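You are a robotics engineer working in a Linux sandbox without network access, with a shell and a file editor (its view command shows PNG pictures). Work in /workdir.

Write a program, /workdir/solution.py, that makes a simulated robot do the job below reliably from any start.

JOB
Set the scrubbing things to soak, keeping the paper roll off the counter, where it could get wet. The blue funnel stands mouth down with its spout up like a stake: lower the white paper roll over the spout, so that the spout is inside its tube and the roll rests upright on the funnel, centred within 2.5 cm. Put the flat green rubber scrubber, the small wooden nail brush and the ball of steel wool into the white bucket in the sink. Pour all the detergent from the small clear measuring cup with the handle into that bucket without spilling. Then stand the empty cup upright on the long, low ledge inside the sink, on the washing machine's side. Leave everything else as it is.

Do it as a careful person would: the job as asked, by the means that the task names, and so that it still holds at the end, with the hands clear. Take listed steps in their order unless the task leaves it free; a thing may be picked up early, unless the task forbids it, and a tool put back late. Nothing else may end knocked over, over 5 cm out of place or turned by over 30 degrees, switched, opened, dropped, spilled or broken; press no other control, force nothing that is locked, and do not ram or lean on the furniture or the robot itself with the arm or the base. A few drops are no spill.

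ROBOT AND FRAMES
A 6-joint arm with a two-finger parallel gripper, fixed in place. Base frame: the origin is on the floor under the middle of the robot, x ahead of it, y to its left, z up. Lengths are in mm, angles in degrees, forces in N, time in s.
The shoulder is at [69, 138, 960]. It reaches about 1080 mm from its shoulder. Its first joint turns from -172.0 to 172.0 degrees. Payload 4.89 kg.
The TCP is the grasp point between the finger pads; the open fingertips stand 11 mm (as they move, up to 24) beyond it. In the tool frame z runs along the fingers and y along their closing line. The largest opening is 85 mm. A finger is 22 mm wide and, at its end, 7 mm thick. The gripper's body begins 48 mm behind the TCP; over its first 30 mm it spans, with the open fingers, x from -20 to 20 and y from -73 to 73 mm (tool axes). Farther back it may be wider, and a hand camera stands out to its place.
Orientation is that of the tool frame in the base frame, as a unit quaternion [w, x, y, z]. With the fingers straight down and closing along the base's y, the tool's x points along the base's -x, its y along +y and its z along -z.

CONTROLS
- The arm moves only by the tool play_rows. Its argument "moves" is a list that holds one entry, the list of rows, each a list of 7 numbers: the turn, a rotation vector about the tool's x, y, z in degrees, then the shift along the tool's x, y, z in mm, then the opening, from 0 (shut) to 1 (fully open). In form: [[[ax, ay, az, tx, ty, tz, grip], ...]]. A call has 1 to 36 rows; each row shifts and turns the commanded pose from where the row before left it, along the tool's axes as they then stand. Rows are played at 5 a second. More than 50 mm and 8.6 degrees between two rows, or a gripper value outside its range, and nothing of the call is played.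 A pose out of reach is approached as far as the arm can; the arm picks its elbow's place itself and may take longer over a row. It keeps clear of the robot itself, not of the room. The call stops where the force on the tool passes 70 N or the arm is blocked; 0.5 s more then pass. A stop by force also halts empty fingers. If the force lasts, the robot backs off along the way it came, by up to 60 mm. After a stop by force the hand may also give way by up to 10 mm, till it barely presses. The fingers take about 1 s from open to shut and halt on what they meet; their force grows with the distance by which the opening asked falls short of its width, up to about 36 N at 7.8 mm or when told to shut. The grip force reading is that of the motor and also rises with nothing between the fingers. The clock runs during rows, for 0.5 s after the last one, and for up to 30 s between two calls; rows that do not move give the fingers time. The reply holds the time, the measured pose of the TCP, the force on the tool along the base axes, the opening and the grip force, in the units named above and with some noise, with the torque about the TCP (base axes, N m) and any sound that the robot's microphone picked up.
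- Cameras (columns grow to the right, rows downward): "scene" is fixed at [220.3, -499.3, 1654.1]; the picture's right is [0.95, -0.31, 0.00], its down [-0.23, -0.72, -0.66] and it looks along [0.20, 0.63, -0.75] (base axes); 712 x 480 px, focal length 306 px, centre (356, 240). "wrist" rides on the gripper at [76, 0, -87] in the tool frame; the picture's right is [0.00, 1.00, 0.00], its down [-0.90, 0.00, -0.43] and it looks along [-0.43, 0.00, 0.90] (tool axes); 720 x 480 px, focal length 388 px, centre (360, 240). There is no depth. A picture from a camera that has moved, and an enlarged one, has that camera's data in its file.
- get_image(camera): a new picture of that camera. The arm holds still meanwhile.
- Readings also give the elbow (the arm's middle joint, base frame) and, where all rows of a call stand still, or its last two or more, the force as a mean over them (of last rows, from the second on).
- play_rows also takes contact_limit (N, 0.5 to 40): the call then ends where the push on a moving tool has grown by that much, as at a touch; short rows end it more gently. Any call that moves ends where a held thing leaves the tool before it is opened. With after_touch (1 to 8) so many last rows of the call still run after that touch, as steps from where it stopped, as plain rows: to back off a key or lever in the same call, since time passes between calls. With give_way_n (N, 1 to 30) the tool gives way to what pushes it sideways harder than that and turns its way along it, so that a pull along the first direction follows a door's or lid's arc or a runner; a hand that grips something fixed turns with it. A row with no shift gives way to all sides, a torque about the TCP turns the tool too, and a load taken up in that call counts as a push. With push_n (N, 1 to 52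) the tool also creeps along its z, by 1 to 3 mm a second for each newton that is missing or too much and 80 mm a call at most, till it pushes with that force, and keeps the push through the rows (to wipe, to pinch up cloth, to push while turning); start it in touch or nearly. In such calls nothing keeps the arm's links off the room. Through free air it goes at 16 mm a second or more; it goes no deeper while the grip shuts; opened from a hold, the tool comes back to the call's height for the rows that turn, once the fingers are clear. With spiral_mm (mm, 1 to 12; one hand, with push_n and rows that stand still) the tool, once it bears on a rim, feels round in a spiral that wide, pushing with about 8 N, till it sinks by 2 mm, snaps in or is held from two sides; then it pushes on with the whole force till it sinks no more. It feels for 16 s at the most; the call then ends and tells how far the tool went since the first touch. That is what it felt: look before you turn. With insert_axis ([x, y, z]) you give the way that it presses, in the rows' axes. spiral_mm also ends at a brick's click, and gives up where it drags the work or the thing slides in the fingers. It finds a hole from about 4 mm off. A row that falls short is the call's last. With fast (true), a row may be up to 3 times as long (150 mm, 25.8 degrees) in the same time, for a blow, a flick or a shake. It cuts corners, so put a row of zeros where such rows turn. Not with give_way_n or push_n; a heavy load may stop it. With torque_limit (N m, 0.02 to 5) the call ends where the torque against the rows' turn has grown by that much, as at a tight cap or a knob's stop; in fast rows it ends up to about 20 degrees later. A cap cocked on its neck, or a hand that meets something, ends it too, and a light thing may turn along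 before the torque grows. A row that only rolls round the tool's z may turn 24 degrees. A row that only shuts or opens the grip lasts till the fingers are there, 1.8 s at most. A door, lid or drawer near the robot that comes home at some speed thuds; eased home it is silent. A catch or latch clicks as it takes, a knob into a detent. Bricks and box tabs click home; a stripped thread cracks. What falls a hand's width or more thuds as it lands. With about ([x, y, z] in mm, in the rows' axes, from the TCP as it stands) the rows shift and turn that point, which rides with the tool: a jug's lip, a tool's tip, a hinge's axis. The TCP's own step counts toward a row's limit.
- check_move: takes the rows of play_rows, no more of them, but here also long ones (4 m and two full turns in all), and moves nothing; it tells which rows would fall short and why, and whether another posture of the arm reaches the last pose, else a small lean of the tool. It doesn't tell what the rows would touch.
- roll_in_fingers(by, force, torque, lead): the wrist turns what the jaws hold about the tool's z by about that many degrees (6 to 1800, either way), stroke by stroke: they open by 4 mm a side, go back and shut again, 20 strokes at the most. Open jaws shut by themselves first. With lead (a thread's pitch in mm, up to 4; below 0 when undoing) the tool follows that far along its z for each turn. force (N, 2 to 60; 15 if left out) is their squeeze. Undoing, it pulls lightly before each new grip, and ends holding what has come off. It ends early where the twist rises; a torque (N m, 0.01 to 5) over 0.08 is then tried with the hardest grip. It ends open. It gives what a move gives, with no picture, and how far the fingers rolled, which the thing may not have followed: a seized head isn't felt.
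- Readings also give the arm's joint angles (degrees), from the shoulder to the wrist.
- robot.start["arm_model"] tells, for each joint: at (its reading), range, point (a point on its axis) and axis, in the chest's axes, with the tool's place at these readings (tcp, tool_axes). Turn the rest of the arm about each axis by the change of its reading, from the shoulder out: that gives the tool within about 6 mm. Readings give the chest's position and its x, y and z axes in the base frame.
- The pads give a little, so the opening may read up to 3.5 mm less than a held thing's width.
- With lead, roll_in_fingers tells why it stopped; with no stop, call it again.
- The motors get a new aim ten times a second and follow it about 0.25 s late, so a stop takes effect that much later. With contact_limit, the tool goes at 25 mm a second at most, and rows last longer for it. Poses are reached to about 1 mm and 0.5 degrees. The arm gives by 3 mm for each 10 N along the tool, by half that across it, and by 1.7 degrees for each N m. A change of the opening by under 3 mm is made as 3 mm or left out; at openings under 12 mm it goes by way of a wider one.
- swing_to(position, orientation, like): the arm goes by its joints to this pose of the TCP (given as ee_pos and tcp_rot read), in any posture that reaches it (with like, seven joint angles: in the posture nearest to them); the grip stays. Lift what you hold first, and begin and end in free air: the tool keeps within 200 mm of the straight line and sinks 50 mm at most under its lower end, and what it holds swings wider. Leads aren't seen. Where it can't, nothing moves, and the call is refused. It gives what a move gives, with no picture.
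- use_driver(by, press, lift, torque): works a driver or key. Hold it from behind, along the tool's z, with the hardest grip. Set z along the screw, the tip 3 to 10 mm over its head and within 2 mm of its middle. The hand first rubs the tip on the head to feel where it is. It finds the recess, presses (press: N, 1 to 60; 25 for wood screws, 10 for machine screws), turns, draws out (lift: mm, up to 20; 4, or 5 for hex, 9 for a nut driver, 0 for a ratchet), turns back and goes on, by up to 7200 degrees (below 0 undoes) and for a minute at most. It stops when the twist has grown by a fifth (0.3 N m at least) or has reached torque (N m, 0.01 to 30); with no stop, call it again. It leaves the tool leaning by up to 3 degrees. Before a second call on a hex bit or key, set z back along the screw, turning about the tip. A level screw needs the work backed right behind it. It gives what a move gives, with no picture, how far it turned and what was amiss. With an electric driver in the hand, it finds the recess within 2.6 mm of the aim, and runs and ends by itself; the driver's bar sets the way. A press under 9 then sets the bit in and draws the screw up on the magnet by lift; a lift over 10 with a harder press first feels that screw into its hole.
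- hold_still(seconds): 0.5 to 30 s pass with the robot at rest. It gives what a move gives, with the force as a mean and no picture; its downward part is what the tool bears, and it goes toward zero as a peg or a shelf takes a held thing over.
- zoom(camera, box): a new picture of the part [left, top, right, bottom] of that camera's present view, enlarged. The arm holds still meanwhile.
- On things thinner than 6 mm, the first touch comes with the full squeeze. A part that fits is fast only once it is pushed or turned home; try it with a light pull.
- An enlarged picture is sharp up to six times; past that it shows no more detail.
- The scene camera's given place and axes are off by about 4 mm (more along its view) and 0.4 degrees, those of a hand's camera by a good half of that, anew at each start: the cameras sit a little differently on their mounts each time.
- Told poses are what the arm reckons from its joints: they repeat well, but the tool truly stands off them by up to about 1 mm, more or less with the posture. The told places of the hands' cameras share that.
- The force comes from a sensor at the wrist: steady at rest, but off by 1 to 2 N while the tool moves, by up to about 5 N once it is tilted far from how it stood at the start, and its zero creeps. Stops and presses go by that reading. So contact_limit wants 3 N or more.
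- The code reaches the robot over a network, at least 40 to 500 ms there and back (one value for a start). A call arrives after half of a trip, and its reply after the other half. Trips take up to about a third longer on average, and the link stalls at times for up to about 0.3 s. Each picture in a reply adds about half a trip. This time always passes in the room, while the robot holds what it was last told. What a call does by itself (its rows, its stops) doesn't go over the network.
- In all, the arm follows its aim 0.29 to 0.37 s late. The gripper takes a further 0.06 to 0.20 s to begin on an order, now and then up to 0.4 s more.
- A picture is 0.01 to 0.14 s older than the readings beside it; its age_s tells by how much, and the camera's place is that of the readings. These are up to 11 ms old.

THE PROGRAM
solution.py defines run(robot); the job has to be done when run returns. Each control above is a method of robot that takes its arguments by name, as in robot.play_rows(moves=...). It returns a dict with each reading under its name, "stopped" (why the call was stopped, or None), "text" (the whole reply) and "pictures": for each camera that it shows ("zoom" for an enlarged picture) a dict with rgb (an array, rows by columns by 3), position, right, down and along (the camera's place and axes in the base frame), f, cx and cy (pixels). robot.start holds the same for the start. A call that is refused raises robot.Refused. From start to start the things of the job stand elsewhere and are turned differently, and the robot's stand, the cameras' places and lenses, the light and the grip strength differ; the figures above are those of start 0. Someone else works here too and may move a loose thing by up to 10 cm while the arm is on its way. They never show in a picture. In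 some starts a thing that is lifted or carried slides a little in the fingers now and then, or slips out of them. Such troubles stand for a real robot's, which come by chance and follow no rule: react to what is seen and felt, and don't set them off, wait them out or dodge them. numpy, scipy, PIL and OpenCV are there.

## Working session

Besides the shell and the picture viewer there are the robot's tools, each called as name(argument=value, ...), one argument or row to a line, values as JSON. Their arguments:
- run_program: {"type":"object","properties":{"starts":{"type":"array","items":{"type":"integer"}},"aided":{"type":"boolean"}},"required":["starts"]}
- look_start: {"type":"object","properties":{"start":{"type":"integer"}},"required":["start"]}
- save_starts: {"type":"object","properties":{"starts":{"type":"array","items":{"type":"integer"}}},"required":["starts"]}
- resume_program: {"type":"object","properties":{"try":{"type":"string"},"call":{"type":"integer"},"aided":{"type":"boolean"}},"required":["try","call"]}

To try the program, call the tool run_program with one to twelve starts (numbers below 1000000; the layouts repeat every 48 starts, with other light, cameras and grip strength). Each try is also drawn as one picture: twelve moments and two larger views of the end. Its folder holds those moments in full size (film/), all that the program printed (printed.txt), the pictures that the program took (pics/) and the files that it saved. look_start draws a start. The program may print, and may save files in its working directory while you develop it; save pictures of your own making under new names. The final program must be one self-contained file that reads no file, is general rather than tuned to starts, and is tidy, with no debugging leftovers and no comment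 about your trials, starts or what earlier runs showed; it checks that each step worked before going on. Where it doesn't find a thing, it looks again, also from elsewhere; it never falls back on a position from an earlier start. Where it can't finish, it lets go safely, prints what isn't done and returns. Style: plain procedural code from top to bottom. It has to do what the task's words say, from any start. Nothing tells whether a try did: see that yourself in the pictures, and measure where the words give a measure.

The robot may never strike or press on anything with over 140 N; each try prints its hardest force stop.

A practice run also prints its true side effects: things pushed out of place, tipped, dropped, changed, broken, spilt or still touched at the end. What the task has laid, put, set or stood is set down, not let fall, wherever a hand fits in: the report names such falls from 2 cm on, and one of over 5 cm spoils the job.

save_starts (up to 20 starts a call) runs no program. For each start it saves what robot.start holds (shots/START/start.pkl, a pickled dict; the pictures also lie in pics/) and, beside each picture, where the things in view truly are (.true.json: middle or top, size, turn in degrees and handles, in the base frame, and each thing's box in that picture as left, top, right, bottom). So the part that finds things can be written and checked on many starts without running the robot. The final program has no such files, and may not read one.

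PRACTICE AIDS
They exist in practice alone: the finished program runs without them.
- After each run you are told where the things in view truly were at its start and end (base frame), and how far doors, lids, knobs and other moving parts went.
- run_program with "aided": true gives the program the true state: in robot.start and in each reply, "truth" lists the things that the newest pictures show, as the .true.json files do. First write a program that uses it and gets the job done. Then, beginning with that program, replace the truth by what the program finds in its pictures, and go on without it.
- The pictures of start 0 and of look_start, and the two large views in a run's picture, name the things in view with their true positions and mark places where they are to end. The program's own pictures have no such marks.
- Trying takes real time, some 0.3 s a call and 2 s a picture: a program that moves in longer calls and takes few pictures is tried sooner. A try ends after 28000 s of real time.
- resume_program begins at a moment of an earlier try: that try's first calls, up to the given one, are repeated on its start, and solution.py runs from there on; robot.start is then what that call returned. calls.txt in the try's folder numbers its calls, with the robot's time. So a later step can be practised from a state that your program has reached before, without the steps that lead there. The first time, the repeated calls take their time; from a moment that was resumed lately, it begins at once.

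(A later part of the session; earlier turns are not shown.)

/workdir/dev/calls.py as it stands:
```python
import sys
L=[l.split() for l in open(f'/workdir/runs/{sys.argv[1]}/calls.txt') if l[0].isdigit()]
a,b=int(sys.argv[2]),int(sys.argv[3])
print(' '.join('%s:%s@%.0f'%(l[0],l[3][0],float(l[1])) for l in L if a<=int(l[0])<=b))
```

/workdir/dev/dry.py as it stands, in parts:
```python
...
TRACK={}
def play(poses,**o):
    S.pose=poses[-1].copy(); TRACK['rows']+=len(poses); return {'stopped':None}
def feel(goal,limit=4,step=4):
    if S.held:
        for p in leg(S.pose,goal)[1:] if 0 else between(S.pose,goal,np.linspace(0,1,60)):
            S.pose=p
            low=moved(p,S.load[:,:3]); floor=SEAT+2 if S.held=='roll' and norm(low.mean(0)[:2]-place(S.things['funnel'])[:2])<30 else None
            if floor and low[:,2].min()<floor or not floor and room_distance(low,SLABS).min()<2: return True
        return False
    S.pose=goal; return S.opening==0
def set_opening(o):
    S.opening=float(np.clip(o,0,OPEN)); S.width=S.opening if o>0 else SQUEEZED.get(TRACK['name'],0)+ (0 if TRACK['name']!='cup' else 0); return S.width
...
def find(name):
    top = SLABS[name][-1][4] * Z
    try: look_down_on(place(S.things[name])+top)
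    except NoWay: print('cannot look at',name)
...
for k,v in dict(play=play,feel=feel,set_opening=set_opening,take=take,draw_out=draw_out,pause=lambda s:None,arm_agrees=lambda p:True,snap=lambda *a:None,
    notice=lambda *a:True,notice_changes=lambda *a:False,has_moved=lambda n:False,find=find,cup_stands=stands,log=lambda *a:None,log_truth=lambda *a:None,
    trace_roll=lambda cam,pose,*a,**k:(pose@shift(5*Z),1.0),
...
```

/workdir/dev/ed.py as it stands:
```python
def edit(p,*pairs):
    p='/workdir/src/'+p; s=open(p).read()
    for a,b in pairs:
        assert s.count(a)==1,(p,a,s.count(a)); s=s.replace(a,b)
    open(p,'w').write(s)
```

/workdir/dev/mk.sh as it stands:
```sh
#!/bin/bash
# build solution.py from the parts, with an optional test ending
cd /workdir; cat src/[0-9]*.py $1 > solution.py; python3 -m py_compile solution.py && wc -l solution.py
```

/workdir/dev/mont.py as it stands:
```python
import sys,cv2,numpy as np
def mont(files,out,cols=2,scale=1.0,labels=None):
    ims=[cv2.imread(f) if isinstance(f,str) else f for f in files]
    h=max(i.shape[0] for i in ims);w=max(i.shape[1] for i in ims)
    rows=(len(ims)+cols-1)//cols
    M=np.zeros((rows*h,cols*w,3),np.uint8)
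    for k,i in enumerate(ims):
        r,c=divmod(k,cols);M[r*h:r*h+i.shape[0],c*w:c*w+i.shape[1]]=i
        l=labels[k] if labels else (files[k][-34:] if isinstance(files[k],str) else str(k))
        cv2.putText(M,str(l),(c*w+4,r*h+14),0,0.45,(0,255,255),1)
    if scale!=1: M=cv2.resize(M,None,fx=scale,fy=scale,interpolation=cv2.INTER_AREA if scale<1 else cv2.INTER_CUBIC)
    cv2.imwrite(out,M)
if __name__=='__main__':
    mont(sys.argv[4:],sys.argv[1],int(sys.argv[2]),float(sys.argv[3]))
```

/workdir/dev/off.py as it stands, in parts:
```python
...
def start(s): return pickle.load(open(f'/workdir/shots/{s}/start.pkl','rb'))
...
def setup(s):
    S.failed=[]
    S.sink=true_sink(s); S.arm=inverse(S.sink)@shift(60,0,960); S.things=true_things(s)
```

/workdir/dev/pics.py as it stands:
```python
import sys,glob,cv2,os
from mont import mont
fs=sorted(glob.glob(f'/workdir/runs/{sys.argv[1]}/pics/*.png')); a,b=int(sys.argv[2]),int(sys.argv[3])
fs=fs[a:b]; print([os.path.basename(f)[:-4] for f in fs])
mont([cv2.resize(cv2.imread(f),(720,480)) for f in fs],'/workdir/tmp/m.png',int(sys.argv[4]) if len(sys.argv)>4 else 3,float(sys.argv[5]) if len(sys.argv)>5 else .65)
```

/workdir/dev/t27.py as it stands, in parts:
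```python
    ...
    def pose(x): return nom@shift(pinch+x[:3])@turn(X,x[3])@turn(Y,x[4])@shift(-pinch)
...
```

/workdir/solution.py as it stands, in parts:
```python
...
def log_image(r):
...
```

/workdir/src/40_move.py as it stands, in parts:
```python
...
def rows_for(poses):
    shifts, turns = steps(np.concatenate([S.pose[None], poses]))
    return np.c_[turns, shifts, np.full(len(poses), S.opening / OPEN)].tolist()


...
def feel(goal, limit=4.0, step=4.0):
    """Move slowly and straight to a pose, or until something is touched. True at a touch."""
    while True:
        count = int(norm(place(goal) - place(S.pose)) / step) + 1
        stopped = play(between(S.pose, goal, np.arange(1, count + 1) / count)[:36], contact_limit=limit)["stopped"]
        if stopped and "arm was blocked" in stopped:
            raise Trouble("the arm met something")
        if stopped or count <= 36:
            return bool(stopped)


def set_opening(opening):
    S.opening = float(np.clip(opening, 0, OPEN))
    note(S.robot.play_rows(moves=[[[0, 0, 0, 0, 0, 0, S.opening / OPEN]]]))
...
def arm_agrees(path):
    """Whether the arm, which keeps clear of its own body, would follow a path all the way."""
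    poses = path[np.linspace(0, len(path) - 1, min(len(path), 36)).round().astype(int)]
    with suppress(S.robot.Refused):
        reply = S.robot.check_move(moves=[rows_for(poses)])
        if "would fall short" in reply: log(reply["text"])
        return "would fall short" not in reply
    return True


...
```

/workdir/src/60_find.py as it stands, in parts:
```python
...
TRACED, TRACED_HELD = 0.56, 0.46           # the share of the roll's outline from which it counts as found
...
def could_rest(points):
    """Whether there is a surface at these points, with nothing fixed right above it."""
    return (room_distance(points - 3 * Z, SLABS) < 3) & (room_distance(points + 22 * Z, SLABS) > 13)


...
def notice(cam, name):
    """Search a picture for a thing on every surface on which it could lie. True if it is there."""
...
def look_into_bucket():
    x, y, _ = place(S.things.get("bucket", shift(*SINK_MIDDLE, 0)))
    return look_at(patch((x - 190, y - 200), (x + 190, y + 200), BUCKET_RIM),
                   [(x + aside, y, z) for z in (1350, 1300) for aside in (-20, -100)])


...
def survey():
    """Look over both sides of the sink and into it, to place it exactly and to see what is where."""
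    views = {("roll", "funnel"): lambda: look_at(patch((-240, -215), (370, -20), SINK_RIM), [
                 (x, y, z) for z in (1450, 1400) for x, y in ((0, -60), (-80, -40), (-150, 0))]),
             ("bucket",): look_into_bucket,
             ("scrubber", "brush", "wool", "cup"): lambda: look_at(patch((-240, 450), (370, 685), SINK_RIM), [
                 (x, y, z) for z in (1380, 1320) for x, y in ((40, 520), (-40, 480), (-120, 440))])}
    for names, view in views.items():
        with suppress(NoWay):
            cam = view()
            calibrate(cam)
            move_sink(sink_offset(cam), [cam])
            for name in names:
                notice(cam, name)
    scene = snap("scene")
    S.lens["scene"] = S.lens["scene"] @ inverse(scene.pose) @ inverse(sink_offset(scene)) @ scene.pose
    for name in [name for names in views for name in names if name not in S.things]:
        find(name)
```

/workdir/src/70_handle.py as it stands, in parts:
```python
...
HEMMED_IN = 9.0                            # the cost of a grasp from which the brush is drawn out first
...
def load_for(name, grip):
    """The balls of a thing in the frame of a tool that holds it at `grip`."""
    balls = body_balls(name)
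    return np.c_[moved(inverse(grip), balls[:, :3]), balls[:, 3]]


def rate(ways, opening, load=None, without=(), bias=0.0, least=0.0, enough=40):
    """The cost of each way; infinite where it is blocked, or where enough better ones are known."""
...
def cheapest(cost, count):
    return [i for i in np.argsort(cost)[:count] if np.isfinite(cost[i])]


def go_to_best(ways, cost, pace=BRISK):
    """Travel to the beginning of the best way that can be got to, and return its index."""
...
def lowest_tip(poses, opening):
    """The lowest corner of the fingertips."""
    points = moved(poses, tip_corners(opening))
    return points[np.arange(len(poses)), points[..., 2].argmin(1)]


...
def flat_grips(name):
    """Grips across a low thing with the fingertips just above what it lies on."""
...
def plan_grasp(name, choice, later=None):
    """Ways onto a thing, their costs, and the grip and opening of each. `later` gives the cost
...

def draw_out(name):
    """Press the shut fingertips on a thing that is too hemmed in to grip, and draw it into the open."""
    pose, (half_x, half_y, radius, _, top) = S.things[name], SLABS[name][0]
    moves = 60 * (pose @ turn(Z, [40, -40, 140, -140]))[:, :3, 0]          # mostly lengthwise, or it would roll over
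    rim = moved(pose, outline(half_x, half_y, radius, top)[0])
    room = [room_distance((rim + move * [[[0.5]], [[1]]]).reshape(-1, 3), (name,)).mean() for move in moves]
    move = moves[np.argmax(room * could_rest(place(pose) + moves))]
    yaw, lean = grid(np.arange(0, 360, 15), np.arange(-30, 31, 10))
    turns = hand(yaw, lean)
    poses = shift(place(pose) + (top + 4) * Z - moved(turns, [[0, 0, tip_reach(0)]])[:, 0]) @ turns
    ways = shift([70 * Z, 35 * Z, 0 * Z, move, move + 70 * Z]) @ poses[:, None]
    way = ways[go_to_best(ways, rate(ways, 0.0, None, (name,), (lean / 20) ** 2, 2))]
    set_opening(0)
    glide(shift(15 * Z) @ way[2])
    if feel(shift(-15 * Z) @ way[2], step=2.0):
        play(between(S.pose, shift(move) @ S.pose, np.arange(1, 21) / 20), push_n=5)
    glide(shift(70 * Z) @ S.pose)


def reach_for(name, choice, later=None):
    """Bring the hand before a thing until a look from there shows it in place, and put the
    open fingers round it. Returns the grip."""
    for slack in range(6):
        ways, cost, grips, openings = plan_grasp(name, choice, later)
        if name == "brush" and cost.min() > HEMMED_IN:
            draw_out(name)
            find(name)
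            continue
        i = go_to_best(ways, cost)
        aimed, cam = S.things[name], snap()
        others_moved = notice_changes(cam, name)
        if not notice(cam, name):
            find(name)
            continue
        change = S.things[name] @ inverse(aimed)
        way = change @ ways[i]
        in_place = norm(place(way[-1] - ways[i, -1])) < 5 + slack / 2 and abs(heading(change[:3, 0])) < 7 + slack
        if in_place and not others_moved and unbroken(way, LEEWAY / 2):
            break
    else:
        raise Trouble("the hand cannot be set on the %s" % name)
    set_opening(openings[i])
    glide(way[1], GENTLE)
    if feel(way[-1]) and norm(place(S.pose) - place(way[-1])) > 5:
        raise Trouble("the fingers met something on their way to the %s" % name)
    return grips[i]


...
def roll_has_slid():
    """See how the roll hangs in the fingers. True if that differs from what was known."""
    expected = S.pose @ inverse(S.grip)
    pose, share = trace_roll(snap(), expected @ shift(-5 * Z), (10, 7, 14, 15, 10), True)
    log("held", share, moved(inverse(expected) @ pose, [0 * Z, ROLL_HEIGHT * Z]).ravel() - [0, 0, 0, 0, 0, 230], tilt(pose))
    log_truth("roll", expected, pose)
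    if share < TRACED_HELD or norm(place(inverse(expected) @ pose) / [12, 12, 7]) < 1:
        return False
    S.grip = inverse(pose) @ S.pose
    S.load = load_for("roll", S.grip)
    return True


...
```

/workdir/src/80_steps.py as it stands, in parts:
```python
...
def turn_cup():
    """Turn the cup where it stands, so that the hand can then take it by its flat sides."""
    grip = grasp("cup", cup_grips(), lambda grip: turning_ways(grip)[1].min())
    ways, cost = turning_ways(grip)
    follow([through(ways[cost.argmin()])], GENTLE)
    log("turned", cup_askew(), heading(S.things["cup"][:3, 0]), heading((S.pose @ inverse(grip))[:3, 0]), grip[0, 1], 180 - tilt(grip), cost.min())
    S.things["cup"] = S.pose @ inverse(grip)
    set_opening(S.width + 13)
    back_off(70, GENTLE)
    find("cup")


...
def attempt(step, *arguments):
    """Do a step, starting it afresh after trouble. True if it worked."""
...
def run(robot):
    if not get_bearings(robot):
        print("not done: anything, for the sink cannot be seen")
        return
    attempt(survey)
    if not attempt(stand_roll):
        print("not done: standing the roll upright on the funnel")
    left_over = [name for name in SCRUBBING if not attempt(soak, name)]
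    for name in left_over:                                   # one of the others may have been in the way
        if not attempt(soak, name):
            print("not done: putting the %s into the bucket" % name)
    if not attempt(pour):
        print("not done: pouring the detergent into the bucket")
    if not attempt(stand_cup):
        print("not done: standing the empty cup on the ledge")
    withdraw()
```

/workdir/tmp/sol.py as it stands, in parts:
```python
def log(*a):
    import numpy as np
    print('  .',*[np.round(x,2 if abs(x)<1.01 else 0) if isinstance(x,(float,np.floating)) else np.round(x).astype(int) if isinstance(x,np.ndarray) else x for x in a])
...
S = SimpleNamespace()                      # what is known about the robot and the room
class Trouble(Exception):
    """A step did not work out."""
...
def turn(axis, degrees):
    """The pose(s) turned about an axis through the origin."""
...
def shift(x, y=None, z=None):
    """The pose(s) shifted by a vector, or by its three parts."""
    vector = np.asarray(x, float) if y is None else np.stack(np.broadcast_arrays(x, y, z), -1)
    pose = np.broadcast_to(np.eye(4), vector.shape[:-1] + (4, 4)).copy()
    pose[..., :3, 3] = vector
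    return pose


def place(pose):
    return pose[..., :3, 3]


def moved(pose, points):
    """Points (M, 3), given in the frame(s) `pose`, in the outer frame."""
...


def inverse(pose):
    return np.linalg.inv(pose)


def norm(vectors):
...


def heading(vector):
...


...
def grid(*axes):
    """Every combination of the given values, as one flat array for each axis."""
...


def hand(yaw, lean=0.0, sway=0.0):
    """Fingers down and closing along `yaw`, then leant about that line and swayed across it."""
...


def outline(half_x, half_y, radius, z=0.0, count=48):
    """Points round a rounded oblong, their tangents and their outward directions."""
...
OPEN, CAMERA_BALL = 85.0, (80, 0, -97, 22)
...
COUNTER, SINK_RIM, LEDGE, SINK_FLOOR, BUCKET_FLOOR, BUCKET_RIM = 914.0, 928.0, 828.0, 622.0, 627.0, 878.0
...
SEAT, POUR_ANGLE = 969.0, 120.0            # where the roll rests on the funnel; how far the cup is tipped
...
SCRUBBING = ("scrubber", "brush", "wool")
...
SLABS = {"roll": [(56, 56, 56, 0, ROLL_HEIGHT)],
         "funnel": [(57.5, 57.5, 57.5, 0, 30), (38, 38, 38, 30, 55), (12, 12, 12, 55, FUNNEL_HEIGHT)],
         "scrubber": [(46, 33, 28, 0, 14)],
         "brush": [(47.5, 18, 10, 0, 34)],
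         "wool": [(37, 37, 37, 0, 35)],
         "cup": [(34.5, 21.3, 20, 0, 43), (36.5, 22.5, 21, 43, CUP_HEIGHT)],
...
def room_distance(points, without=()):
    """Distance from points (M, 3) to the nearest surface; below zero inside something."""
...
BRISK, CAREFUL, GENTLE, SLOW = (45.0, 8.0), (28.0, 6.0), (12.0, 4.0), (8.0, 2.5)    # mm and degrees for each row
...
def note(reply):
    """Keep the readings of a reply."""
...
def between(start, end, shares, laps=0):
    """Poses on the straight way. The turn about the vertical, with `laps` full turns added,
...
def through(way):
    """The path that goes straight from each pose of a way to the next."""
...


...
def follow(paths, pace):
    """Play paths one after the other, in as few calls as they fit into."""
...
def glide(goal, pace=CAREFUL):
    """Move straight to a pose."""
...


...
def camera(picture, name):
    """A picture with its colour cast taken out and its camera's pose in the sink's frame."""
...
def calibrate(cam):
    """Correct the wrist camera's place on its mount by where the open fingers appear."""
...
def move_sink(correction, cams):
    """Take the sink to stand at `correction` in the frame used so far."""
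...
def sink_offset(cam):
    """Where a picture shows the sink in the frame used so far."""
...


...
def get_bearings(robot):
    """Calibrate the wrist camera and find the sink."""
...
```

```bash
cd /workdir/dev && ls ../runs/051_start123/pics/*.png | sed 's#.*/##;s#.png##' | nl -v0 | awk '{printf "%s:%s ",$1,$2}'; echo; OMP_NUM_THREADS=1 python3 pics.py 051_start123 19 39 5 0.42
```

```text
0:000_scene 1:000_wrist 2:003_wrist 3:007_wrist 4:011_wrist 5:012_scene 6:015_wrist 7:022_wrist 8:027_wrist 9:036_wrist 10:041_scene 11:042_wrist 12:059_wrist 13:062_wrist 14:074_wrist 15:078_wrist 16:083_wrist 17:088_wrist 18:094_scene 19:105_wrist 20:108_wrist 21:121_wrist 22:135_wrist 23:148_wrist 24:160_wrist 25:173_wrist 26:185_wrist 27:190_wrist 28:203_wrist 29:206_wrist 30:209_wrist 31:212_wrist 32:216_wrist 33:219_wrist 34:222_wrist 35:226_wrist 36:229_wrist 37:232_wrist 38:237_wrist 39:241_wrist 40:244_wrist 41:248_wrist 42:254_scene 43:263_wrist 44:267_wrist 45:270_wrist 46:274_wrist 47:279_scene 48:288_wrist 49:293_wrist 50:296_wrist 51:300_wrist 52:307_scene 53:313_wrist 54:325_wrist 
['105_wrist', '108_wrist', '121_wrist', '135_wrist', '148_wrist', '160_wrist', '173_wrist', '185_wrist', '190_wrist', '203_wrist', '206_wrist', '209_wrist', '212_wrist', '216_wrist', '219_wrist', '222_wrist', '226_wrist', '229_wrist', '232_wrist', '237_wrist']
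```

View /workdir/tmp/m.png

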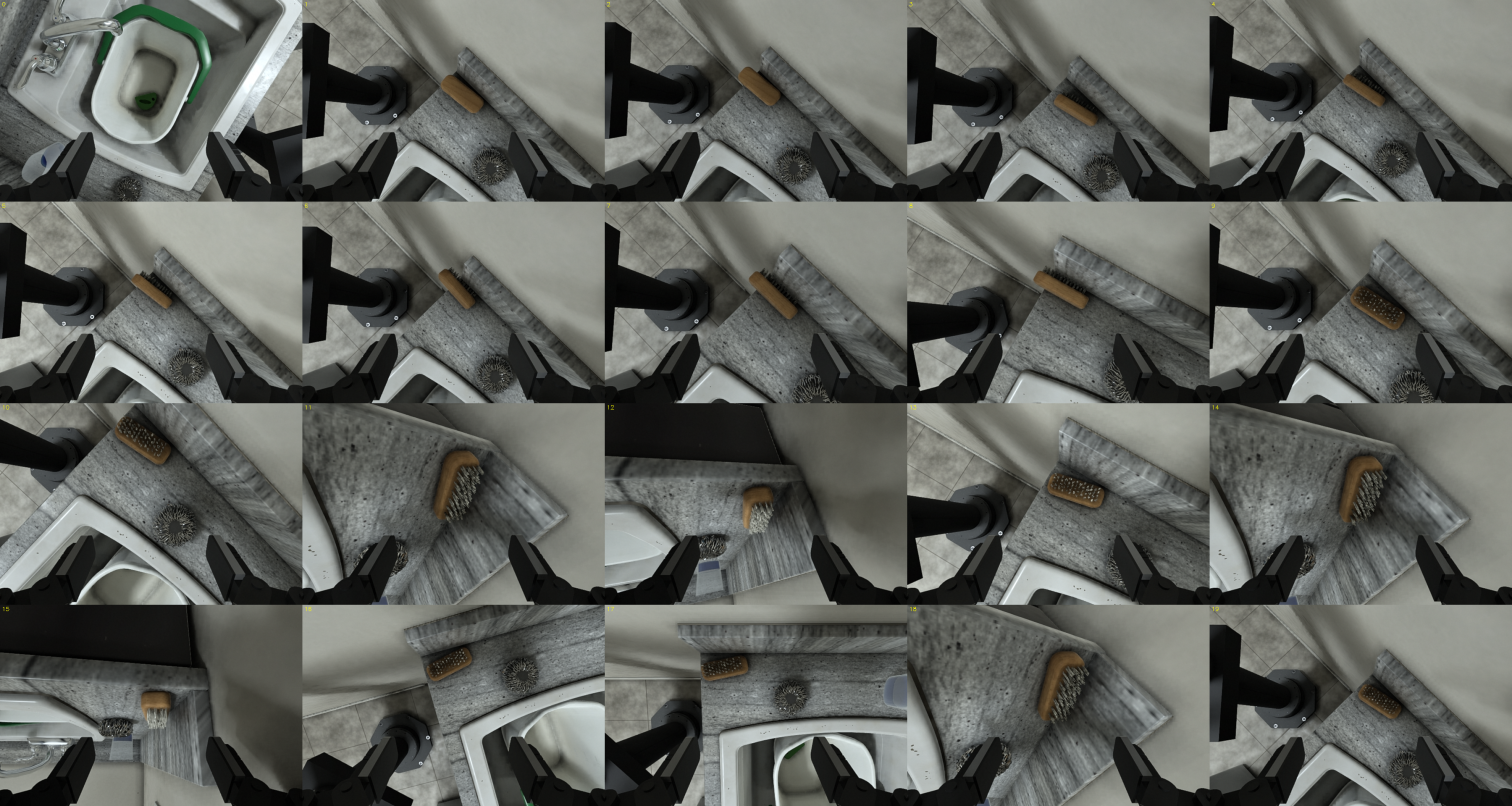

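```bash
cd /workdir/dev && python3 - <<'E'
from ed import edit
s=open('/workdir/src/70_handle.py').read()
a=s.index('def draw_out'); b=s.index('def reach_for')
new='''def draw_out(name):
    """Press the shut fingertips on a thing that is too hemmed in to grip, and draw it into the open.
    They press behind its middle and draw it partly lengthwise, or it would roll over."""
    pose, (half_x, half_y, radius, _, top) = S.things[name], SLABS[name][0]
    moves = 60 * (pose @ turn(Z, [40, -40, 140, -140]))[:, :3, 0]
    rim = moved(pose, outline(half_x, half_y, radius)[0])
    swept = [np.vstack([rim + move / 2, rim + move]) for move in moves]
    move = moves[np.argmax([room_distance(points + top * Z, (name,)).clip(0, top) @ could_rest(points) for points in swept])]
    yaw, lean, sway, behind = grid(np.arange(0, 360, 15), np.arange(-30, 31, 15), (0, 24, -24, 34, -34), (11, 7, 3))
    turns = hand(yaw, lean, sway)
    spots = moved(pose, np.c_[0 * behind, -np.sign(move @ pose[:3, 1]) * behind, 0 * behind + top + 4])
    ways = shift([70 * Z, 35 * Z, 0 * Z, move, move + 70 * Z]) @ (shift(spots - lowest_tip(turns, 0.0)) @ turns)[:, None]
    cost = rate(ways, 0.0, None, (name,), (lean / 30) ** 2 + (sway / 30) ** 2 + (11 - behind) / 2, 2, 400)
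    i = go_to_best(ways, cost)
    way = ways[i]
    log("draw", move, lean[i], sway[i], behind[i], cost[i])
    set_opening(0)
    glide(shift(15 * Z) @ way[2])
    if feel(shift(-15 * Z) @ way[2], step=2.0):
        log("touch", S.pose[2, 3] - way[2, 2, 3])
        play(between(S.pose, shift(move) @ S.pose, np.arange(1, 21) / 20), push_n=5)
    glide(shift(70 * Z) @ S.pose)


'''
open('/workdir/src/70_handle.py','w').write(s[:a]+new+s[b:])
edit('80_steps.py',
('''    follow([through(ways[cost.argmin()])], GENTLE)
''','''    follow([through(ways[i]) for i in cheapest(cost, 1)], GENTLE)
'''))
E
cat > t37.py <<'E'
import sys
args=sys.argv[1:]; sys.argv=['dry.py','0']
exec(open('dry.py').read())
sol.log=lambda *a: print('  ',*[np.round(x,1) if not isinstance(x,str) else x for x in a]) if a[0]=='draw' else None
for s in map(int,args):
    t=time.time(); setup(s); st=start(s); S.robot=SimpleNamespace(Refused=Refused); S.opening=S.width=OPEN; S.held=S.load=None; S.placed=set(); S.poured=False
    S.lens={'wrist':np.eye(4)}; note(st); S.mount=inverse(S.pose)@camera(st['pictures']['wrist'],'wrist').pose; TRACK['rows']=0
    T=S.things; T['berth']=T['roll']=shift(*place(T['funnel'])[:2],SEAT); T.pop('scrubber')
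    print(s,place(T['brush']),round(heading(T['brush'][:3,0])),'wool',place(T['wool']),'cost',plan_grasp('brush',flat_grips('brush'))[1].min().round(1))
    look_into_bucket(); print(attempt(soak,'brush'),round(time.time()-t))
E
OMP_NUM_THREADS=1 python3 t37.py 12 20 27 30; grep -n get_image ../runs/051_start123/calls.txt | sed -n 17,22p
```

```text
12 [-185.3  659.   914. ] 162 wool [ -2.1 642.8 914. ] cost 9.6
   draw [ 31.8 -50.9   0. ] 0.0 -34.0 11.0 1.3
drawn
72:72 174.9 s get_image
81:81 197.8 s get_image
84:84 205.5 s get_image
95:95 235.9 s get_image
106:106 266.6 s get_image
117:117 296.9 s get_imageTraceback (most recent call last):
  File "/workdir/dev/t37.py", line 10, in <module>
    look_into_bucket(); print(attempt(soak,'brush'),round(time.time()-t))
                              ~~~~~~~^^^^^^^^^^^^^^
  File "/workdir/tmp/sol.py", line 1553, in attempt
    step(*arguments)
    ~~~~^^^^^^^^^^^^
  File "/workdir/tmp/sol.py", line 1419, in soak
    take(name, flat_grips(name))
    ~~~~^^^^^^^^^^^^^^^^^^^^^^^^
  File "<string>", line 21, in take
  File "/workdir/tmp/sol.py", line 1221, in take
    grip = grasp(name, choice, later)
  File "/workdir/tmp/sol.py", line 1212, in grasp
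    if name != "roll" and has_moved(name, "wrist", 14):
                          ~~~~~~~~~^^^^^^^^^^^^^^^^^^^
TypeError: <lambda>() takes 1 positional argument but 3 were given
```

```bash
cd /workdir/dev && sed -i 's/has_moved=lambda n:False/has_moved=lambda *n:False/' dry.py && OMP_NUM_THREADS=1 python3 t37.py 12 20 27 30; cat > x_brush.py <<'E'


def run(robot):
    start = dict(robot.start); r = robot.hold_still(seconds=0.5); start.update(r)
    start["pictures"] = {n: robot.get_image(camera=n)["pictures"][n] for n in ("scene", "wrist")}
    start["arm_model"] = {"point": [[60, 0, 0]]}
    robot.start = start
    get_bearings(robot)
    S.things.pop("unseen"); S.things["berth"] = shift(40, -160, SEAT)
    cam = look_into_bucket(); calibrate(cam); move_sink(sink_offset(cam), [cam]); notice(cam, "bucket")
    S.things["brush"] = shift(-170, 640, COUNTER); S.things["wool"] = shift(0, 620, COUNTER); S.failed, S.chosen = [], []
    def show():
        t = S.last["truth"]; t = t["things"] if isinstance(t, dict) else t
        for k in t:
            if k["name"] == "nail brush": log("true", moved(inverse(S.sink), [k["centre"]])[0], (k["yaw"] - heading(S.sink[:3, 0])) % 180, "tilt", k["tilt"], "seen", place(S.things["brush"]))
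    find("wool"); find("brush"); show()
    for _ in range(3):
        c = plan_grasp("brush", flat_grips("brush"))[1].min(); log("cost", c)
        if c < HEMMED_IN: break
        draw_out("brush"); find("brush"); show()
E
./mk.sh dev/x_brush.py; for r in 051_start116 047_start60 045_start30; do echo $r; grep -n "MOVED" ../runs/$r/printed.txt | head -3; python3 calls.py $r 55 100; done
```

```text
12 [-185.3  659.   914. ] 162 wool [ -2.1 642.8 914. ] cost 9.6
   draw [ 31.8 -50.9   0. ] 0.0 -34.0 11.0 1.3
drawn
True 4
20 [-136.  665.  914.] -8 wool [ 72. 637. 914.] cost inf
   draw [ 40.1 -44.6   0. ] 0.0 -34.0 7.0 3.3
drawn
True 3
27 [-201.5  658.3  914. ] 6 wool [-58. 594. 914.] cost 12.6
   draw [ 49.7 -33.6   0. ] 0.0 -34.0 11.0 1.3
drawn
True 3
30 [-175.4  656.2  914. ] 9 wool [ 29.7 643.5 914. ] cost 9.6
   draw [ 51.4 -30.9   0. ] 0.0 -34.0 11.0 1.3
drawn
True 4
1612 solution.py
051_start116
11:  . MOVED scrubber [282 503 935] [274 474 934]
16:  . MOVED brush [-139  665  931] [-109  655  931]
26:  . MOVED cup [202 656 957] [202 626 957]
55:p@124 56:c@126 57:p@131 58:g@131 59:p@136 60:p@143 61:h@144 62:p@145 63:p@149 64:p@150 65:c@150 66:p@153 67:g@153 68:c@155 69:p@159 70:g@159 71:c@161 72:p@168 73:p@170 74:p@172 75:p@175 76:p@179 77:p@181 78:p@184 79:c@184 80:p@190 81:g@191 82:c@193 83:p@197 84:g@197 85:p@200 86:p@202 87:p@205 88:g@205 89:p@207 90:p@210 91:c@211 92:p@214 93:g@214 94:p@219 95:p@225 96:h@226 97:p@227 98:p@231 99:p@233 100:c@233
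047_start60
15:  . MOVED scrubber [284 504 935] [283 473 934]
19:  . MOVED brush [-185  662  931] [-155  631  931]
29:  . MOVED cup [ 53 350 865] [  3   9 871]
55:p@122 56:p@128 57:g@128 58:c@130 59:p@132 60:g@132 61:p@135 62:p@137 63:p@141 64:p@143 65:p@145 66:c@147 67:p@151 68:g@151 69:p@156 70:p@162 71:h@164 72:p@165 73:p@169 74:p@170 75:c@170 76:p@174 77:g@174 78:c@176 79:p@179 80:g@179 81:c@181 82:p@185 83:p@187 84:p@189 85:p@191 86:p@196 87:p@198 88:p@200 89:c@200 90:p@206 91:g@207 92:c@210 93:p@214 94:p@219 95:g@220 96:p@223 97:p@225 98:p@228 99:p@230 100:p@233
045_start30
20:  . MOVED brush [-175  658  931] [-213  636  931]
27:  . MOVED cup [ 52 350 867] [  2   8 871]
55:p@122 56:p@123 57:p@126 58:p@127 59:g@127 60:c@129 61:p@134 62:g@134 63:c@137 64:p@143 65:p@149 66:g@149 67:p@153 68:p@154 69:p@158 70:p@160 71:p@163 72:c@164 73:p@171 74:g@171 75:p@176 76:p@183 77:h@184 78:p@185 79:p@189 80:p@191 81:c@191 82:p@194 83:g@194 84:c@196 85:p@199 86:g@199 87:c@202 88:p@208 89:p@210 90:p@212 91:p@214 92:p@219 93:p@221 94:p@223 95:c@224 96:p@230 97:g@230 98:c@232 99:p@236 100:g@236
```

resume_program(
  try="051_start123",
  call=81,
  aided=true,
)

```text
start 123: the program ran to its end; ended at 242 s after 23 calls; force stops 0; side effects: none; picture: runs/052_start123/film.png
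truly, at the start (base frame, mm): kitchen roll middle [58.0, -738.0, 1029.0], turned -90.0 degrees; funnel middle [200.0, -875.0, 976.0], turned 130.0 degrees; silicone scrubber middle [834.0, -559.0, 935.0], turned -135.0 degrees; bucket middle [536.0, -528.0, 751.0], turned -129.0 degrees; nail brush middle [600.0, -105.0, 931.0], turned -39.0 degrees; steel scourer middle [655.0, -252.0, 931.0], turned -62.0 degrees; measuring cup middle [824.0, -403.0, 957.0], turned 43.0 degrees; sink ledge top [277.0, -713.0, 828.0], turned -135.0 degrees
truly, at the end (base frame, mm): kitchen roll middle [201.0, -881.0, 1086.0], turned 33.0 degrees; funnel middle [196.0, -877.0, 976.0], turned 130.0 degrees; silicone scrubber middle [556.0, -458.0, 633.0], turned 112.0 degrees; bucket middle [536.0, -528.0, 751.0], turned -129.0 degrees; nail brush middle [613.0, -163.0, 931.0], turned -39.0 degrees; steel scourer middle [655.0, -252.0, 931.0], turned -62.0 degrees; measuring cup middle [824.0, -403.0, 957.0], turned 43.0 degrees; sink ledge top [277.0, -713.0, 828.0], turned -135.0 degrees; night light middle [809.0, -271.0, 1216.0], turned -45.0 degrees
truly, parts that move: hand soap pump slides from 0 (shut) to 9 (open) mm: -0 at the start, -0 to -0 on the way, -0 at the end; swivel spout turns from -35 (shut) to 60 (open) degrees: 35.5 at the start, 35.5 to 35.5 on the way, 35.5 at the end; cold tap handle turns from 0 (shut) to 80 (open) degrees: 0 at the start, 0 to 0 on the way, 0 at the end; bucket handle turns from 0 (shut) to 164 (open) degrees: -0 at the start, -0 to -0 on the way, -0 at the end; hot tap handle turns from 0 (shut) to 80 (open) degrees: 0 at the start, 0 to 0 on the way, 0 at the end; castile soap pump slides from 0 (shut) to 9 (open) mm: -0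 at the start, -0 to -0 on the way, -0 at the end; soil level dial turns from 0 (shut) to 114 (open) degrees: 76 at the start, 76 to 76 on the way, 76 at the end; wash temperature dial turns from 0 (shut) to 114 (open) degrees: 76 at the start, 76 to 76 on the way, 76 at the end
  . true [-201  657  931] 6.0 tilt 0 seen [-199  657  914]
  . cost 11.0
  . draw [ 50 -34   0] 0.0 -34.0 11.0 1.0
  . touch -6.0
  . MOVED brush [-201  657  931] [-151  625  931]
  . true [-151  625  931] 6.0 tilt 0 seen [-150  623  914]
  . cost 2.0
```

resume_program(
  try="051_start116",
  call=67,
  aided=true,
)

```text
start 116: the program ran to its end; ended at 192 s after 23 calls; force stops 0; side effects: none; picture: runs/053_start116/film.png
truly, at the start (base frame, mm): kitchen roll middle [464.0, -532.0, 1029.0], turned 96.0 degrees; funnel middle [712.0, -509.0, 976.0], turned 40.0 degrees; silicone scrubber middle [835.0, 144.0, 935.0], turned -90.0 degrees; bucket middle [603.0, -54.0, 751.0], turned -84.0 degrees; nail brush middle [414.0, 307.0, 931.0], turned -8.0 degrees; steel scourer middle [622.0, 279.0, 931.0], turned -12.0 degrees; measuring cup middle [755.0, 297.0, 957.0], turned 156.0 degrees; sink ledge top [550.0, -358.0, 828.0], turned -90.0 degrees; night light middle [614.0, 330.0, 1216.0], turned 0.0 degrees
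truly, at the end (base frame, mm): kitchen roll middle [710.0, -509.0, 1085.0], turned -139.0 degrees; funnel middle [719.0, -503.0, 976.0], turned 41.0 degrees; silicone scrubber middle [591.0, 9.0, 633.0], turned 130.0 degrees; bucket middle [603.0, -54.0, 751.0], turned -84.0 degrees; nail brush middle [456.0, 266.0, 931.0], turned -8.0 degrees; steel scourer middle [622.0, 279.0, 931.0], turned -12.0 degrees; measuring cup middle [755.0, 297.0, 957.0], turned 156.0 degrees; sink ledge top [550.0, -358.0, 828.0], turned -90.0 degrees; night light middle [614.0, 330.0, 1216.0], turned 0.0 degrees
truly, parts that move: hand soap pump slides from 0 (shut) to 9 (open) mm: -0 at the start, -0 to -0 on the way, -0 at the end; castile soap pump slides from 0 (shut) to 9 (open) mm: -0 at the start, -0 to -0 on the way, -0 at the end; swivel spout turns from -35 (shut) to 60 (open) degrees: 35.5 at the start, 35.5 to 35.5 on the way, 35.5 at the end; cold tap handle turns from 0 (shut) to 80 (open) degrees: 0 at the start, 0 to 0 on the way, 0 at the end; hot tap handle turns from 0 (shut) to 80 (open) degrees: 0 at the start, 0 to 0 on the way, 0 at the end; bucket handle turns from 0 (shut) to 164 (open) degrees: -0 at the start, -0 to -0 on the way, -0 at the end; soil level dial turns from 0 (shut) to 114 (open) degrees: 76 at the start, 76 to 76 on the way, 76 at the end; left sink cabinet door turns from 0 (shut) to 86 (open) degrees: 0 at the start, 0 to 0 on the way, 0 at the end
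  . true [-140  663  931] 172.0 tilt 0 seen [-139  662  914]
  . cost 19.0
  . draw [ 41 -44   0] 0.0 -34.0 11.0 2.0
  . touch -5.0
  . MOVED brush [-140  663  931] [-98 622 931]
  . true [-98 622 931] 172.0 tilt 0 seen [-98 621 914]
  . cost 2.0
```

```bash
cd /workdir/runs && grep -l -i "slip" */printed.txt | head -20; grep -h "trouble" 04[4-9]*/printed.txt 05*/printed.txt | sort | uniq -c | sort -rn; grep -B3 -A6 -i "slip" 045_start9/printed.txt | head -40
```

```text
031_start30/printed.txt
031_start59/printed.txt
031_start9/printed.txt
045_start9/printed.txt
      6 trouble: a move was cut short: the arm did not get there
      3 trouble: the scrubber is not between the fingers
      3 trouble: no clear way
      2 trouble: the hand cannot be set on the cup
      2 trouble: the hand cannot be set on the brush
      1 trouble: the scrubber has been moved
      1 trouble: the hand cannot be set on the scrubber
      1 trouble: the emptied cup is not in the hand
      1 trouble: the cup slipped out of the fingers
      1 trouble: the brush is not between the fingers
  . wool in bucket 0.59 [ -4  -1 -21]
  ! 351.6 heard: thud
  ! 351.6 stopped in row 11: the held thing left the tool; the commanded pose is now the measured one
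trouble: the cup slipped out of the fingers
trouble: no clear way
trouble: no clear way
trouble: no clear way
not done: pouring the detergent into the bucket
trouble: the emptied cup is not in the hand
not done: standing the empty cup on the ledge
```

```bash
cd /workdir/runs && for r in 031_start30 031_start59 031_start9; do echo == $r; grep -B3 -A5 -i "slip" $r/printed.txt | cut -c1-170 | head -14; done; grep -h "thud\|left the tool" */printed.txt | wc -l;  grep -l "thud\|left the tool" */printed.txt | tr '\n' ' '
```

```text
== 031_start30
  . roll off [ -3 -24  55]
trouble: the roll does not stand upright on the funnel
  ! 180.3 stopped in row 12: the held thing left the tool; the commanded pose is now the measured one
trouble: the roll slipped out of the fingers
trouble: the funnel is nowhere to be seen
not done: stand the roll on the funnel
  . scrubber touch -5.0 limit 20
  . scrubber in bucket 0.92 [ 1  2 -9]
  . brush touch -10.0 limit 22
== 031_start59
  . scrubber touch -3.0 limit 8
  . scrubber in bucket 0.94 [ -3   3 -30]
  ! 182.6 stopped in row 9: the held thing left the tool; the commanded pose is now the measured one
trouble: the brush slipped out of the fingers
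  . brush touch -6.0 limit 8
  . brush in bucket 0.9 [ -3   0 -15]
  . wool touch -6.0 limit 6
  . wool in bucket 0.46 [ -2   8 -29]
  . cup left 0.0
== 031_start9
  ! 67.8 stopped in row 8: the held thing left the tool; the commanded pose is now the measured one
trouble: the roll slipped out of the fingers
trouble: the roll did not go down onto the funnel
  . roll touch 7.0 limit 30
  . roll touch 9.0
  . roll off [-2 -7 55]
  . scrubber touch -1.0 limit 12
5
031_start30/printed.txt 031_start59/printed.txt 031_start9/printed.txt 045_start9/printed.txt 
```

```bash
cd /workdir/runs && python3 - <<'E'
import glob,re,numpy as np
R=[]
for f in sorted(glob.glob('0[45]*/printed.txt')):
    if int(f[:3])<44: continue
    L=open(f).read().split('\n')
    for a,b in zip(L,L[1:]):
        if ' held ' in a and 'true tilt' in b:
            v=[float(x) for x in re.findall(r'-?\d+\.?\d*',a.replace('  . ',''))]; w=[float(x) for x in re.findall(r'-?\d+\.?\d*',b.replace('  . ',''))]
            sh,foot=v[0],np.array(v[1:4]); e0,e1=np.array(w[1:4]),np.array(w[4:7])
            big=np.linalg.norm(foot/[12,12,7])
            if big>0.8 or np.linalg.norm(e0[:2])>4.5: R.append((sh,f[:-12],foot,e0,e1,w[7],round(big,2)))
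for r in sorted(R,key=lambda r:r[0]): print(*r,'BETTER' if np.linalg.norm(r[4][:2])<np.linalg.norm(r[3][:2]) else 'worse')
E
```

```text
0.46 048_start112 [-12.  11.   1.] [0. 0. 2.] [-6.  4.  2.] 2.0 1.36 worse
0.47 051_start131 [ 2. 18. -5.] [ 0. -5.  2.] [ 1.  4. -3.] 45.0 1.67 BETTER
0.49 044_start30 [ 5. -1. -6.] [-5. -2.  5.] [-1. -1. -1.] 47.0 0.96 BETTER
0.49 051_start128 [ 9.  7. -6.] [-2.  0.  3.] [ 3.  2. -3.] 45.0 1.28 worse
0.5 045_start60 [3. 1. 0.] [ 0.  5. -1.] [ 2.  6. -1.] 45.0 0.26 worse
0.51 044_start30 [-10. -12.  -3.] [2. 2. 2.] [-6. -3. -1.] 45.0 1.37 worse
0.51 047_start21 [ 2. 12. -3.] [ 0. -2.  3.] [2. 3. 0.] 45.0 1.1 worse
0.52 044_start21 [-3. 16. -3.] [ 1. -4.  3.] [-2.  3.  0.] 45.0 1.42 BETTER
0.52 051_start123 [-2. 13. -3.] [ 2. -2.  2.] [ 1.  5. -2.] 45.0 1.18 worse
0.53 044_start5 [ 1.  0. -8.] [1. 1. 8.] [2. 0. 0.] 2.0 1.15 worse
0.53 045_start30 [ -4. -22.  -4.] [1. 8. 4.] [-3. -3.  0.] 45.0 1.95 BETTER
0.53 047_start60 [-2. -5.  0.] [ 4.  4. -2.] [ 2.  1. -2.] 44.0 0.45 BETTER
0.54 047_start60 [ 8. 17. -4.] [ 0. -3.  3.] [ 6.  5. -2.] 45.0 1.67 worse
0.55 045_start60 [ 1. 16. -4.] [ 0. -3.  3.] [ 1.  5. -1.] 45.0 1.45 worse
0.58 051_start131 [-6. 13. -7.] [ 3. -6.  6.] [ 0.  0. -1.] 45.0 1.56 BETTER
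0.62 051_start130 [13. -5.  0.] [-6.  2. -1.] [ 2. -1. -1.] 12.0 1.16 BETTER
0.64 045_start9 [-12.  41. -10.] [  7. -20.  10.] [-1.  1. -2.] 31.0 3.84 BETTER
0.64 047_start9 [10. -1. -4.] [-8.  0.  1.] [-2.  0. -2.] 35.0 1.01 BETTER
0.66 045_start9 [19. -3. -4.] [-10.   1.   3.] [ 0. -1. -2.] 35.0 1.7 BETTER
0.66 048_start100 [15. -4. -1.] [-7.  3.  1.] [0. 1. 0.] 12.0 1.3 BETTER
```

```bash
cd /workdir/dev && python3 - <<'E'
from ed import edit
edit('70_handle.py',
('''    S.grip = inverse(pose) @ S.pose
    S.load = load_for("roll", S.grip)''','''    if share < TRACED:                                       # a faint outline is only half believed
        pose = between(expected, pose, [0.5])[0]
    S.grip = inverse(pose) @ S.pose
    S.load = load_for("roll", S.grip)'''))
edit('40_move.py',
('''    while True:
        count = int(norm(place(goal) - place(S.pose)) / step) + 1
        stopped = play(between(S.pose, goal, np.arange(1, count + 1) / count)[:36], contact_limit=limit)["stopped"]
        if stopped and "arm was blocked" in stopped:
            raise Trouble("the arm met something")
        if stopped or count <= 36:
            return bool(stopped)
''','''    count = int(norm(place(goal) - place(S.pose)) / step) + 1
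    poses = between(S.pose, goal, np.arange(1, count + 1) / count)
    for first in range(0, count, 36):
        stopped = play(poses[first:first + 36], contact_limit=limit)["stopped"]
        if stopped and "arm was blocked" in stopped:
            raise Trouble("the arm met something")
        if stopped:
            return True
    return False
'''))
edit('60_find.py',
('''    for name in [name for names in views for name in names if name not in S.things]:
        find(name)
''','''    for name in ("bucket", "roll", "funnel", "cup", *SCRUBBING):
        if name not in S.things:
            find(name)
'''))
edit('80_steps.py',
('''    if not get_bearings(robot):
        print("not done: anything, for the sink cannot be seen")
        return
    attempt(survey)
''','''    with suppress(Trouble, robot.Refused):
        if get_bearings(robot):
            attempt(survey)
    if "bucket" not in S.things:
        print("not done: any of the job, for the sink with the bucket cannot be seen")
        return
'''))
E
mkdir -p ../keep && cp -r ../src ../keep/src_with_log && cd .. && grep -n "log(\|log_" src/[1-8]*.py | grep -v "np.log" | cut -c1-150
```

```text
src/40_move.py:14:    log_reply(reply)
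src/40_move.py:169:        if "would fall short" in reply: log(reply["text"])
src/50_see.py:46:    return camera(log_image(S.robot.get_image(camera=name))["pictures"][name], name)
src/60_find.py:186:        log("trace", share, place(pose) - place(S.things[name]), tilt(pose))
src/60_find.py:256:    if view == "wrist": log("last look", name, score, place(inverse(S.things[name]) @ pose), "lean", 180 - tilt(S.pose), "cam z", (
src/70_handle.py:142:    log("draw", move, lean[i], sway[i], behind[i], cost[i])
src/70_handle.py:146:        log("touch", S.pose[2, 3] - way[2, 2, 3])
src/70_handle.py:220:    log(S.held, "touch", S.pose[2, 3] - way[-1, 2, 3], "limit", 2 * roomy.sum())
src/70_handle.py:237:    log("held", share, moved(inverse(expected) @ pose, [0 * Z, ROLL_HEIGHT * Z]).ravel() - [0, 0, 0, 0, 0, 230], tilt(pose))
src/70_handle.py:238:    log_truth("roll", expected, pose)
src/80_steps.py:37:                log("roll touch", S.pose[2, 3] - way[-1, 2, 3], across, along)
src/80_steps.py:41:        log("miss", S.pose[2, 3] - way[-1, 2, 3])
src/80_steps.py:52:    log("roll off", place(S.things["roll"]) - place(S.things["funnel"]), tilt(S.things["roll"]))
src/80_steps.py:53:    log_truth("roll", S.things["roll"])
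src/80_steps.py:143:        log(name, "in bucket", score, place(pose) - place(S.things[name]))
src/80_steps.py:196:    log("turned", cup_askew(), heading(S.things["cup"][:3, 0]), heading((S.pose @ inverse(grip))[:3, 0]), grip[0, 1], 180 - tilt(g
src/80_steps.py:210:    log("cup grip", S.grip[0, 1], 180 - tilt(S.grip))
src/80_steps.py:220:        log("cup left", score)
src/80_steps.py:235:    log("cup stands", *shares)
```

```bash
cd /workdir && cat > dev/final.py <<'E'
import glob,re
s=''.join(open(f).read() for f in sorted(glob.glob('/workdir/src/[1-9]*.py')))
s=s.replace('log_image(S.robot.get_image(camera=name))','S.robot.get_image(camera=name)')
s=re.sub(r'(?m)^ *(if [^\n]*: )?log(_reply|_truth)?\([^\n]*\n','',s)
open('/workdir/solution.py','w').write(s)
E
python3 - <<'E'
import sys; sys.path.insert(0,'/workdir/dev')
from ed import edit
edit('70_handle.py',('''    cost = rate(ways, 0.0, None, (name,), (lean / 30) ** 2 + (sway / 30) ** 2 + (11 - behind) / 2, 2, 400)
    i = go_to_best(ways, cost)
    way = ways[i]
    log("draw", move, lean[i], sway[i], behind[i], cost[i])
''','''    bias = (lean / 30) ** 2 + (sway / 30) ** 2 + (11 - behind) / 2
    way = ways[go_to_best(ways, rate(ways, 0.0, None, (name,), bias, 2, 400))]
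'''))
edit('40_move.py',('''        reply = S.robot.check_move(moves=[rows_for(poses)])
        if "would fall short" in reply: log(reply["text"])
        return "would fall short" not in reply
''','''        return "would fall short" not in S.robot.check_move(moves=[rows_for(poses)])
'''))
E
python3 dev/final.py && python3 -m py_compile solution.py && wc -l solution.py && grep -n "log\b\|truth\|open(" solution.py | grep -v "np.log"; python3 -m pyflakes solution.py 2>&1 | head; python3 - <<'E'
import ast,re
s=open('/workdir/solution.py').read(); t=ast.parse(s)
names=[]
for n in t.body:
    if isinstance(n,(ast.FunctionDef,ast.ClassDef)): names.append(n.name)
    elif isinstance(n,ast.Assign):
        for x in ast.walk(n.targets[0]):
            if isinstance(x,ast.Name): names.append(x.id)
    elif isinstance(n,(ast.Import,ast.ImportFrom)): names+= [a.asname or a.name for a in n.names]
used=[x.id for x in ast.walk(t) if isinstance(x,ast.Name) and isinstance(x.ctx,ast.Load)]
print('unused',[n for n in names if n not in used])
for f in t.body:
    if isinstance(f,ast.FunctionDef):
        st={x.id for x in ast.walk(f) if isinstance(x,ast.Name) and isinstance(x.ctx,ast.Store)}|{a.arg for a in f.args.args}
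        ld={x.id for x in ast.walk(f) if isinstance(x,ast.Name) and isinstance(x.ctx,ast.Load)}
        if st-ld-{'_'}: print(f.name,st-ld-{'_'})
        if st&set(names): print('shadow',f.name,st&set(names))
print('long',[(i+1,len(l)) for i,l in enumerate(s.split('\n')) if len(l)>125])
print('nodoc',[f.name for f in t.body if isinstance(f,ast.FunctionDef) and not ast.get_docstring(f)])
E
```

```text
1552 solution.py
python3.13: No module named pyflakes
unused ['run']
shadow camera {'sample'}
shadow flat_grips {'play'}
long [(446, 129), (652, 126), (681, 133), (840, 131), (858, 127), (870, 134), (1406, 142), (1479, 127)]
nodoc ['place', 'inverse', 'norm', 'heading', 'reachable', 'rounded', 'rod_distance', 'rows_for', 'set_opening', 'pause', 'project', 'behind_fingers', 'in_view', 'in_frame', 'sample', 'snap', 'placed', 'patch', 'ramp', 'look_into_bucket', 'cheapest', 'tip_corners', 'stand_roll', 'in_bucket', 'soak', 'pouring_cost', 'pour', 'stand_cup', 'run']
```

```bash
cd /workdir && ls && wc -l src/*.py solution.py && cat dev/final.py && cat dev/ed.py
```

```text
__pycache__
dev
keep
pics
runs
shots
solution.py
src
start0
tmp
    27 src/05_log.py
    98 src/10_head.py
    83 src/20_arm.py
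   108 src/30_room.py
   203 src/40_move.py
   230 src/50_see.py
   281 src/60_find.py
   258 src/70_handle.py
   307 src/80_steps.py
  1552 solution.py
  3147 total
import glob,re
s=''.join(open(f).read() for f in sorted(glob.glob('/workdir/src/[1-9]*.py')))
s=s.replace('log_image(S.robot.get_image(camera=name))','S.robot.get_image(camera=name)')
s=re.sub(r'(?m)^ *(if [^\n]*: )?log(_reply|_truth)?\([^\n]*\n','',s)
open('/workdir/solution.py','w').write(s)
def edit(p,*pairs):
    p='/workdir/src/'+p; s=open(p).read()
    for a,b in pairs:
        assert s.count(a)==1,(p,a,s.count(a)); s=s.replace(a,b)
    open(p,'w').write(s)
```

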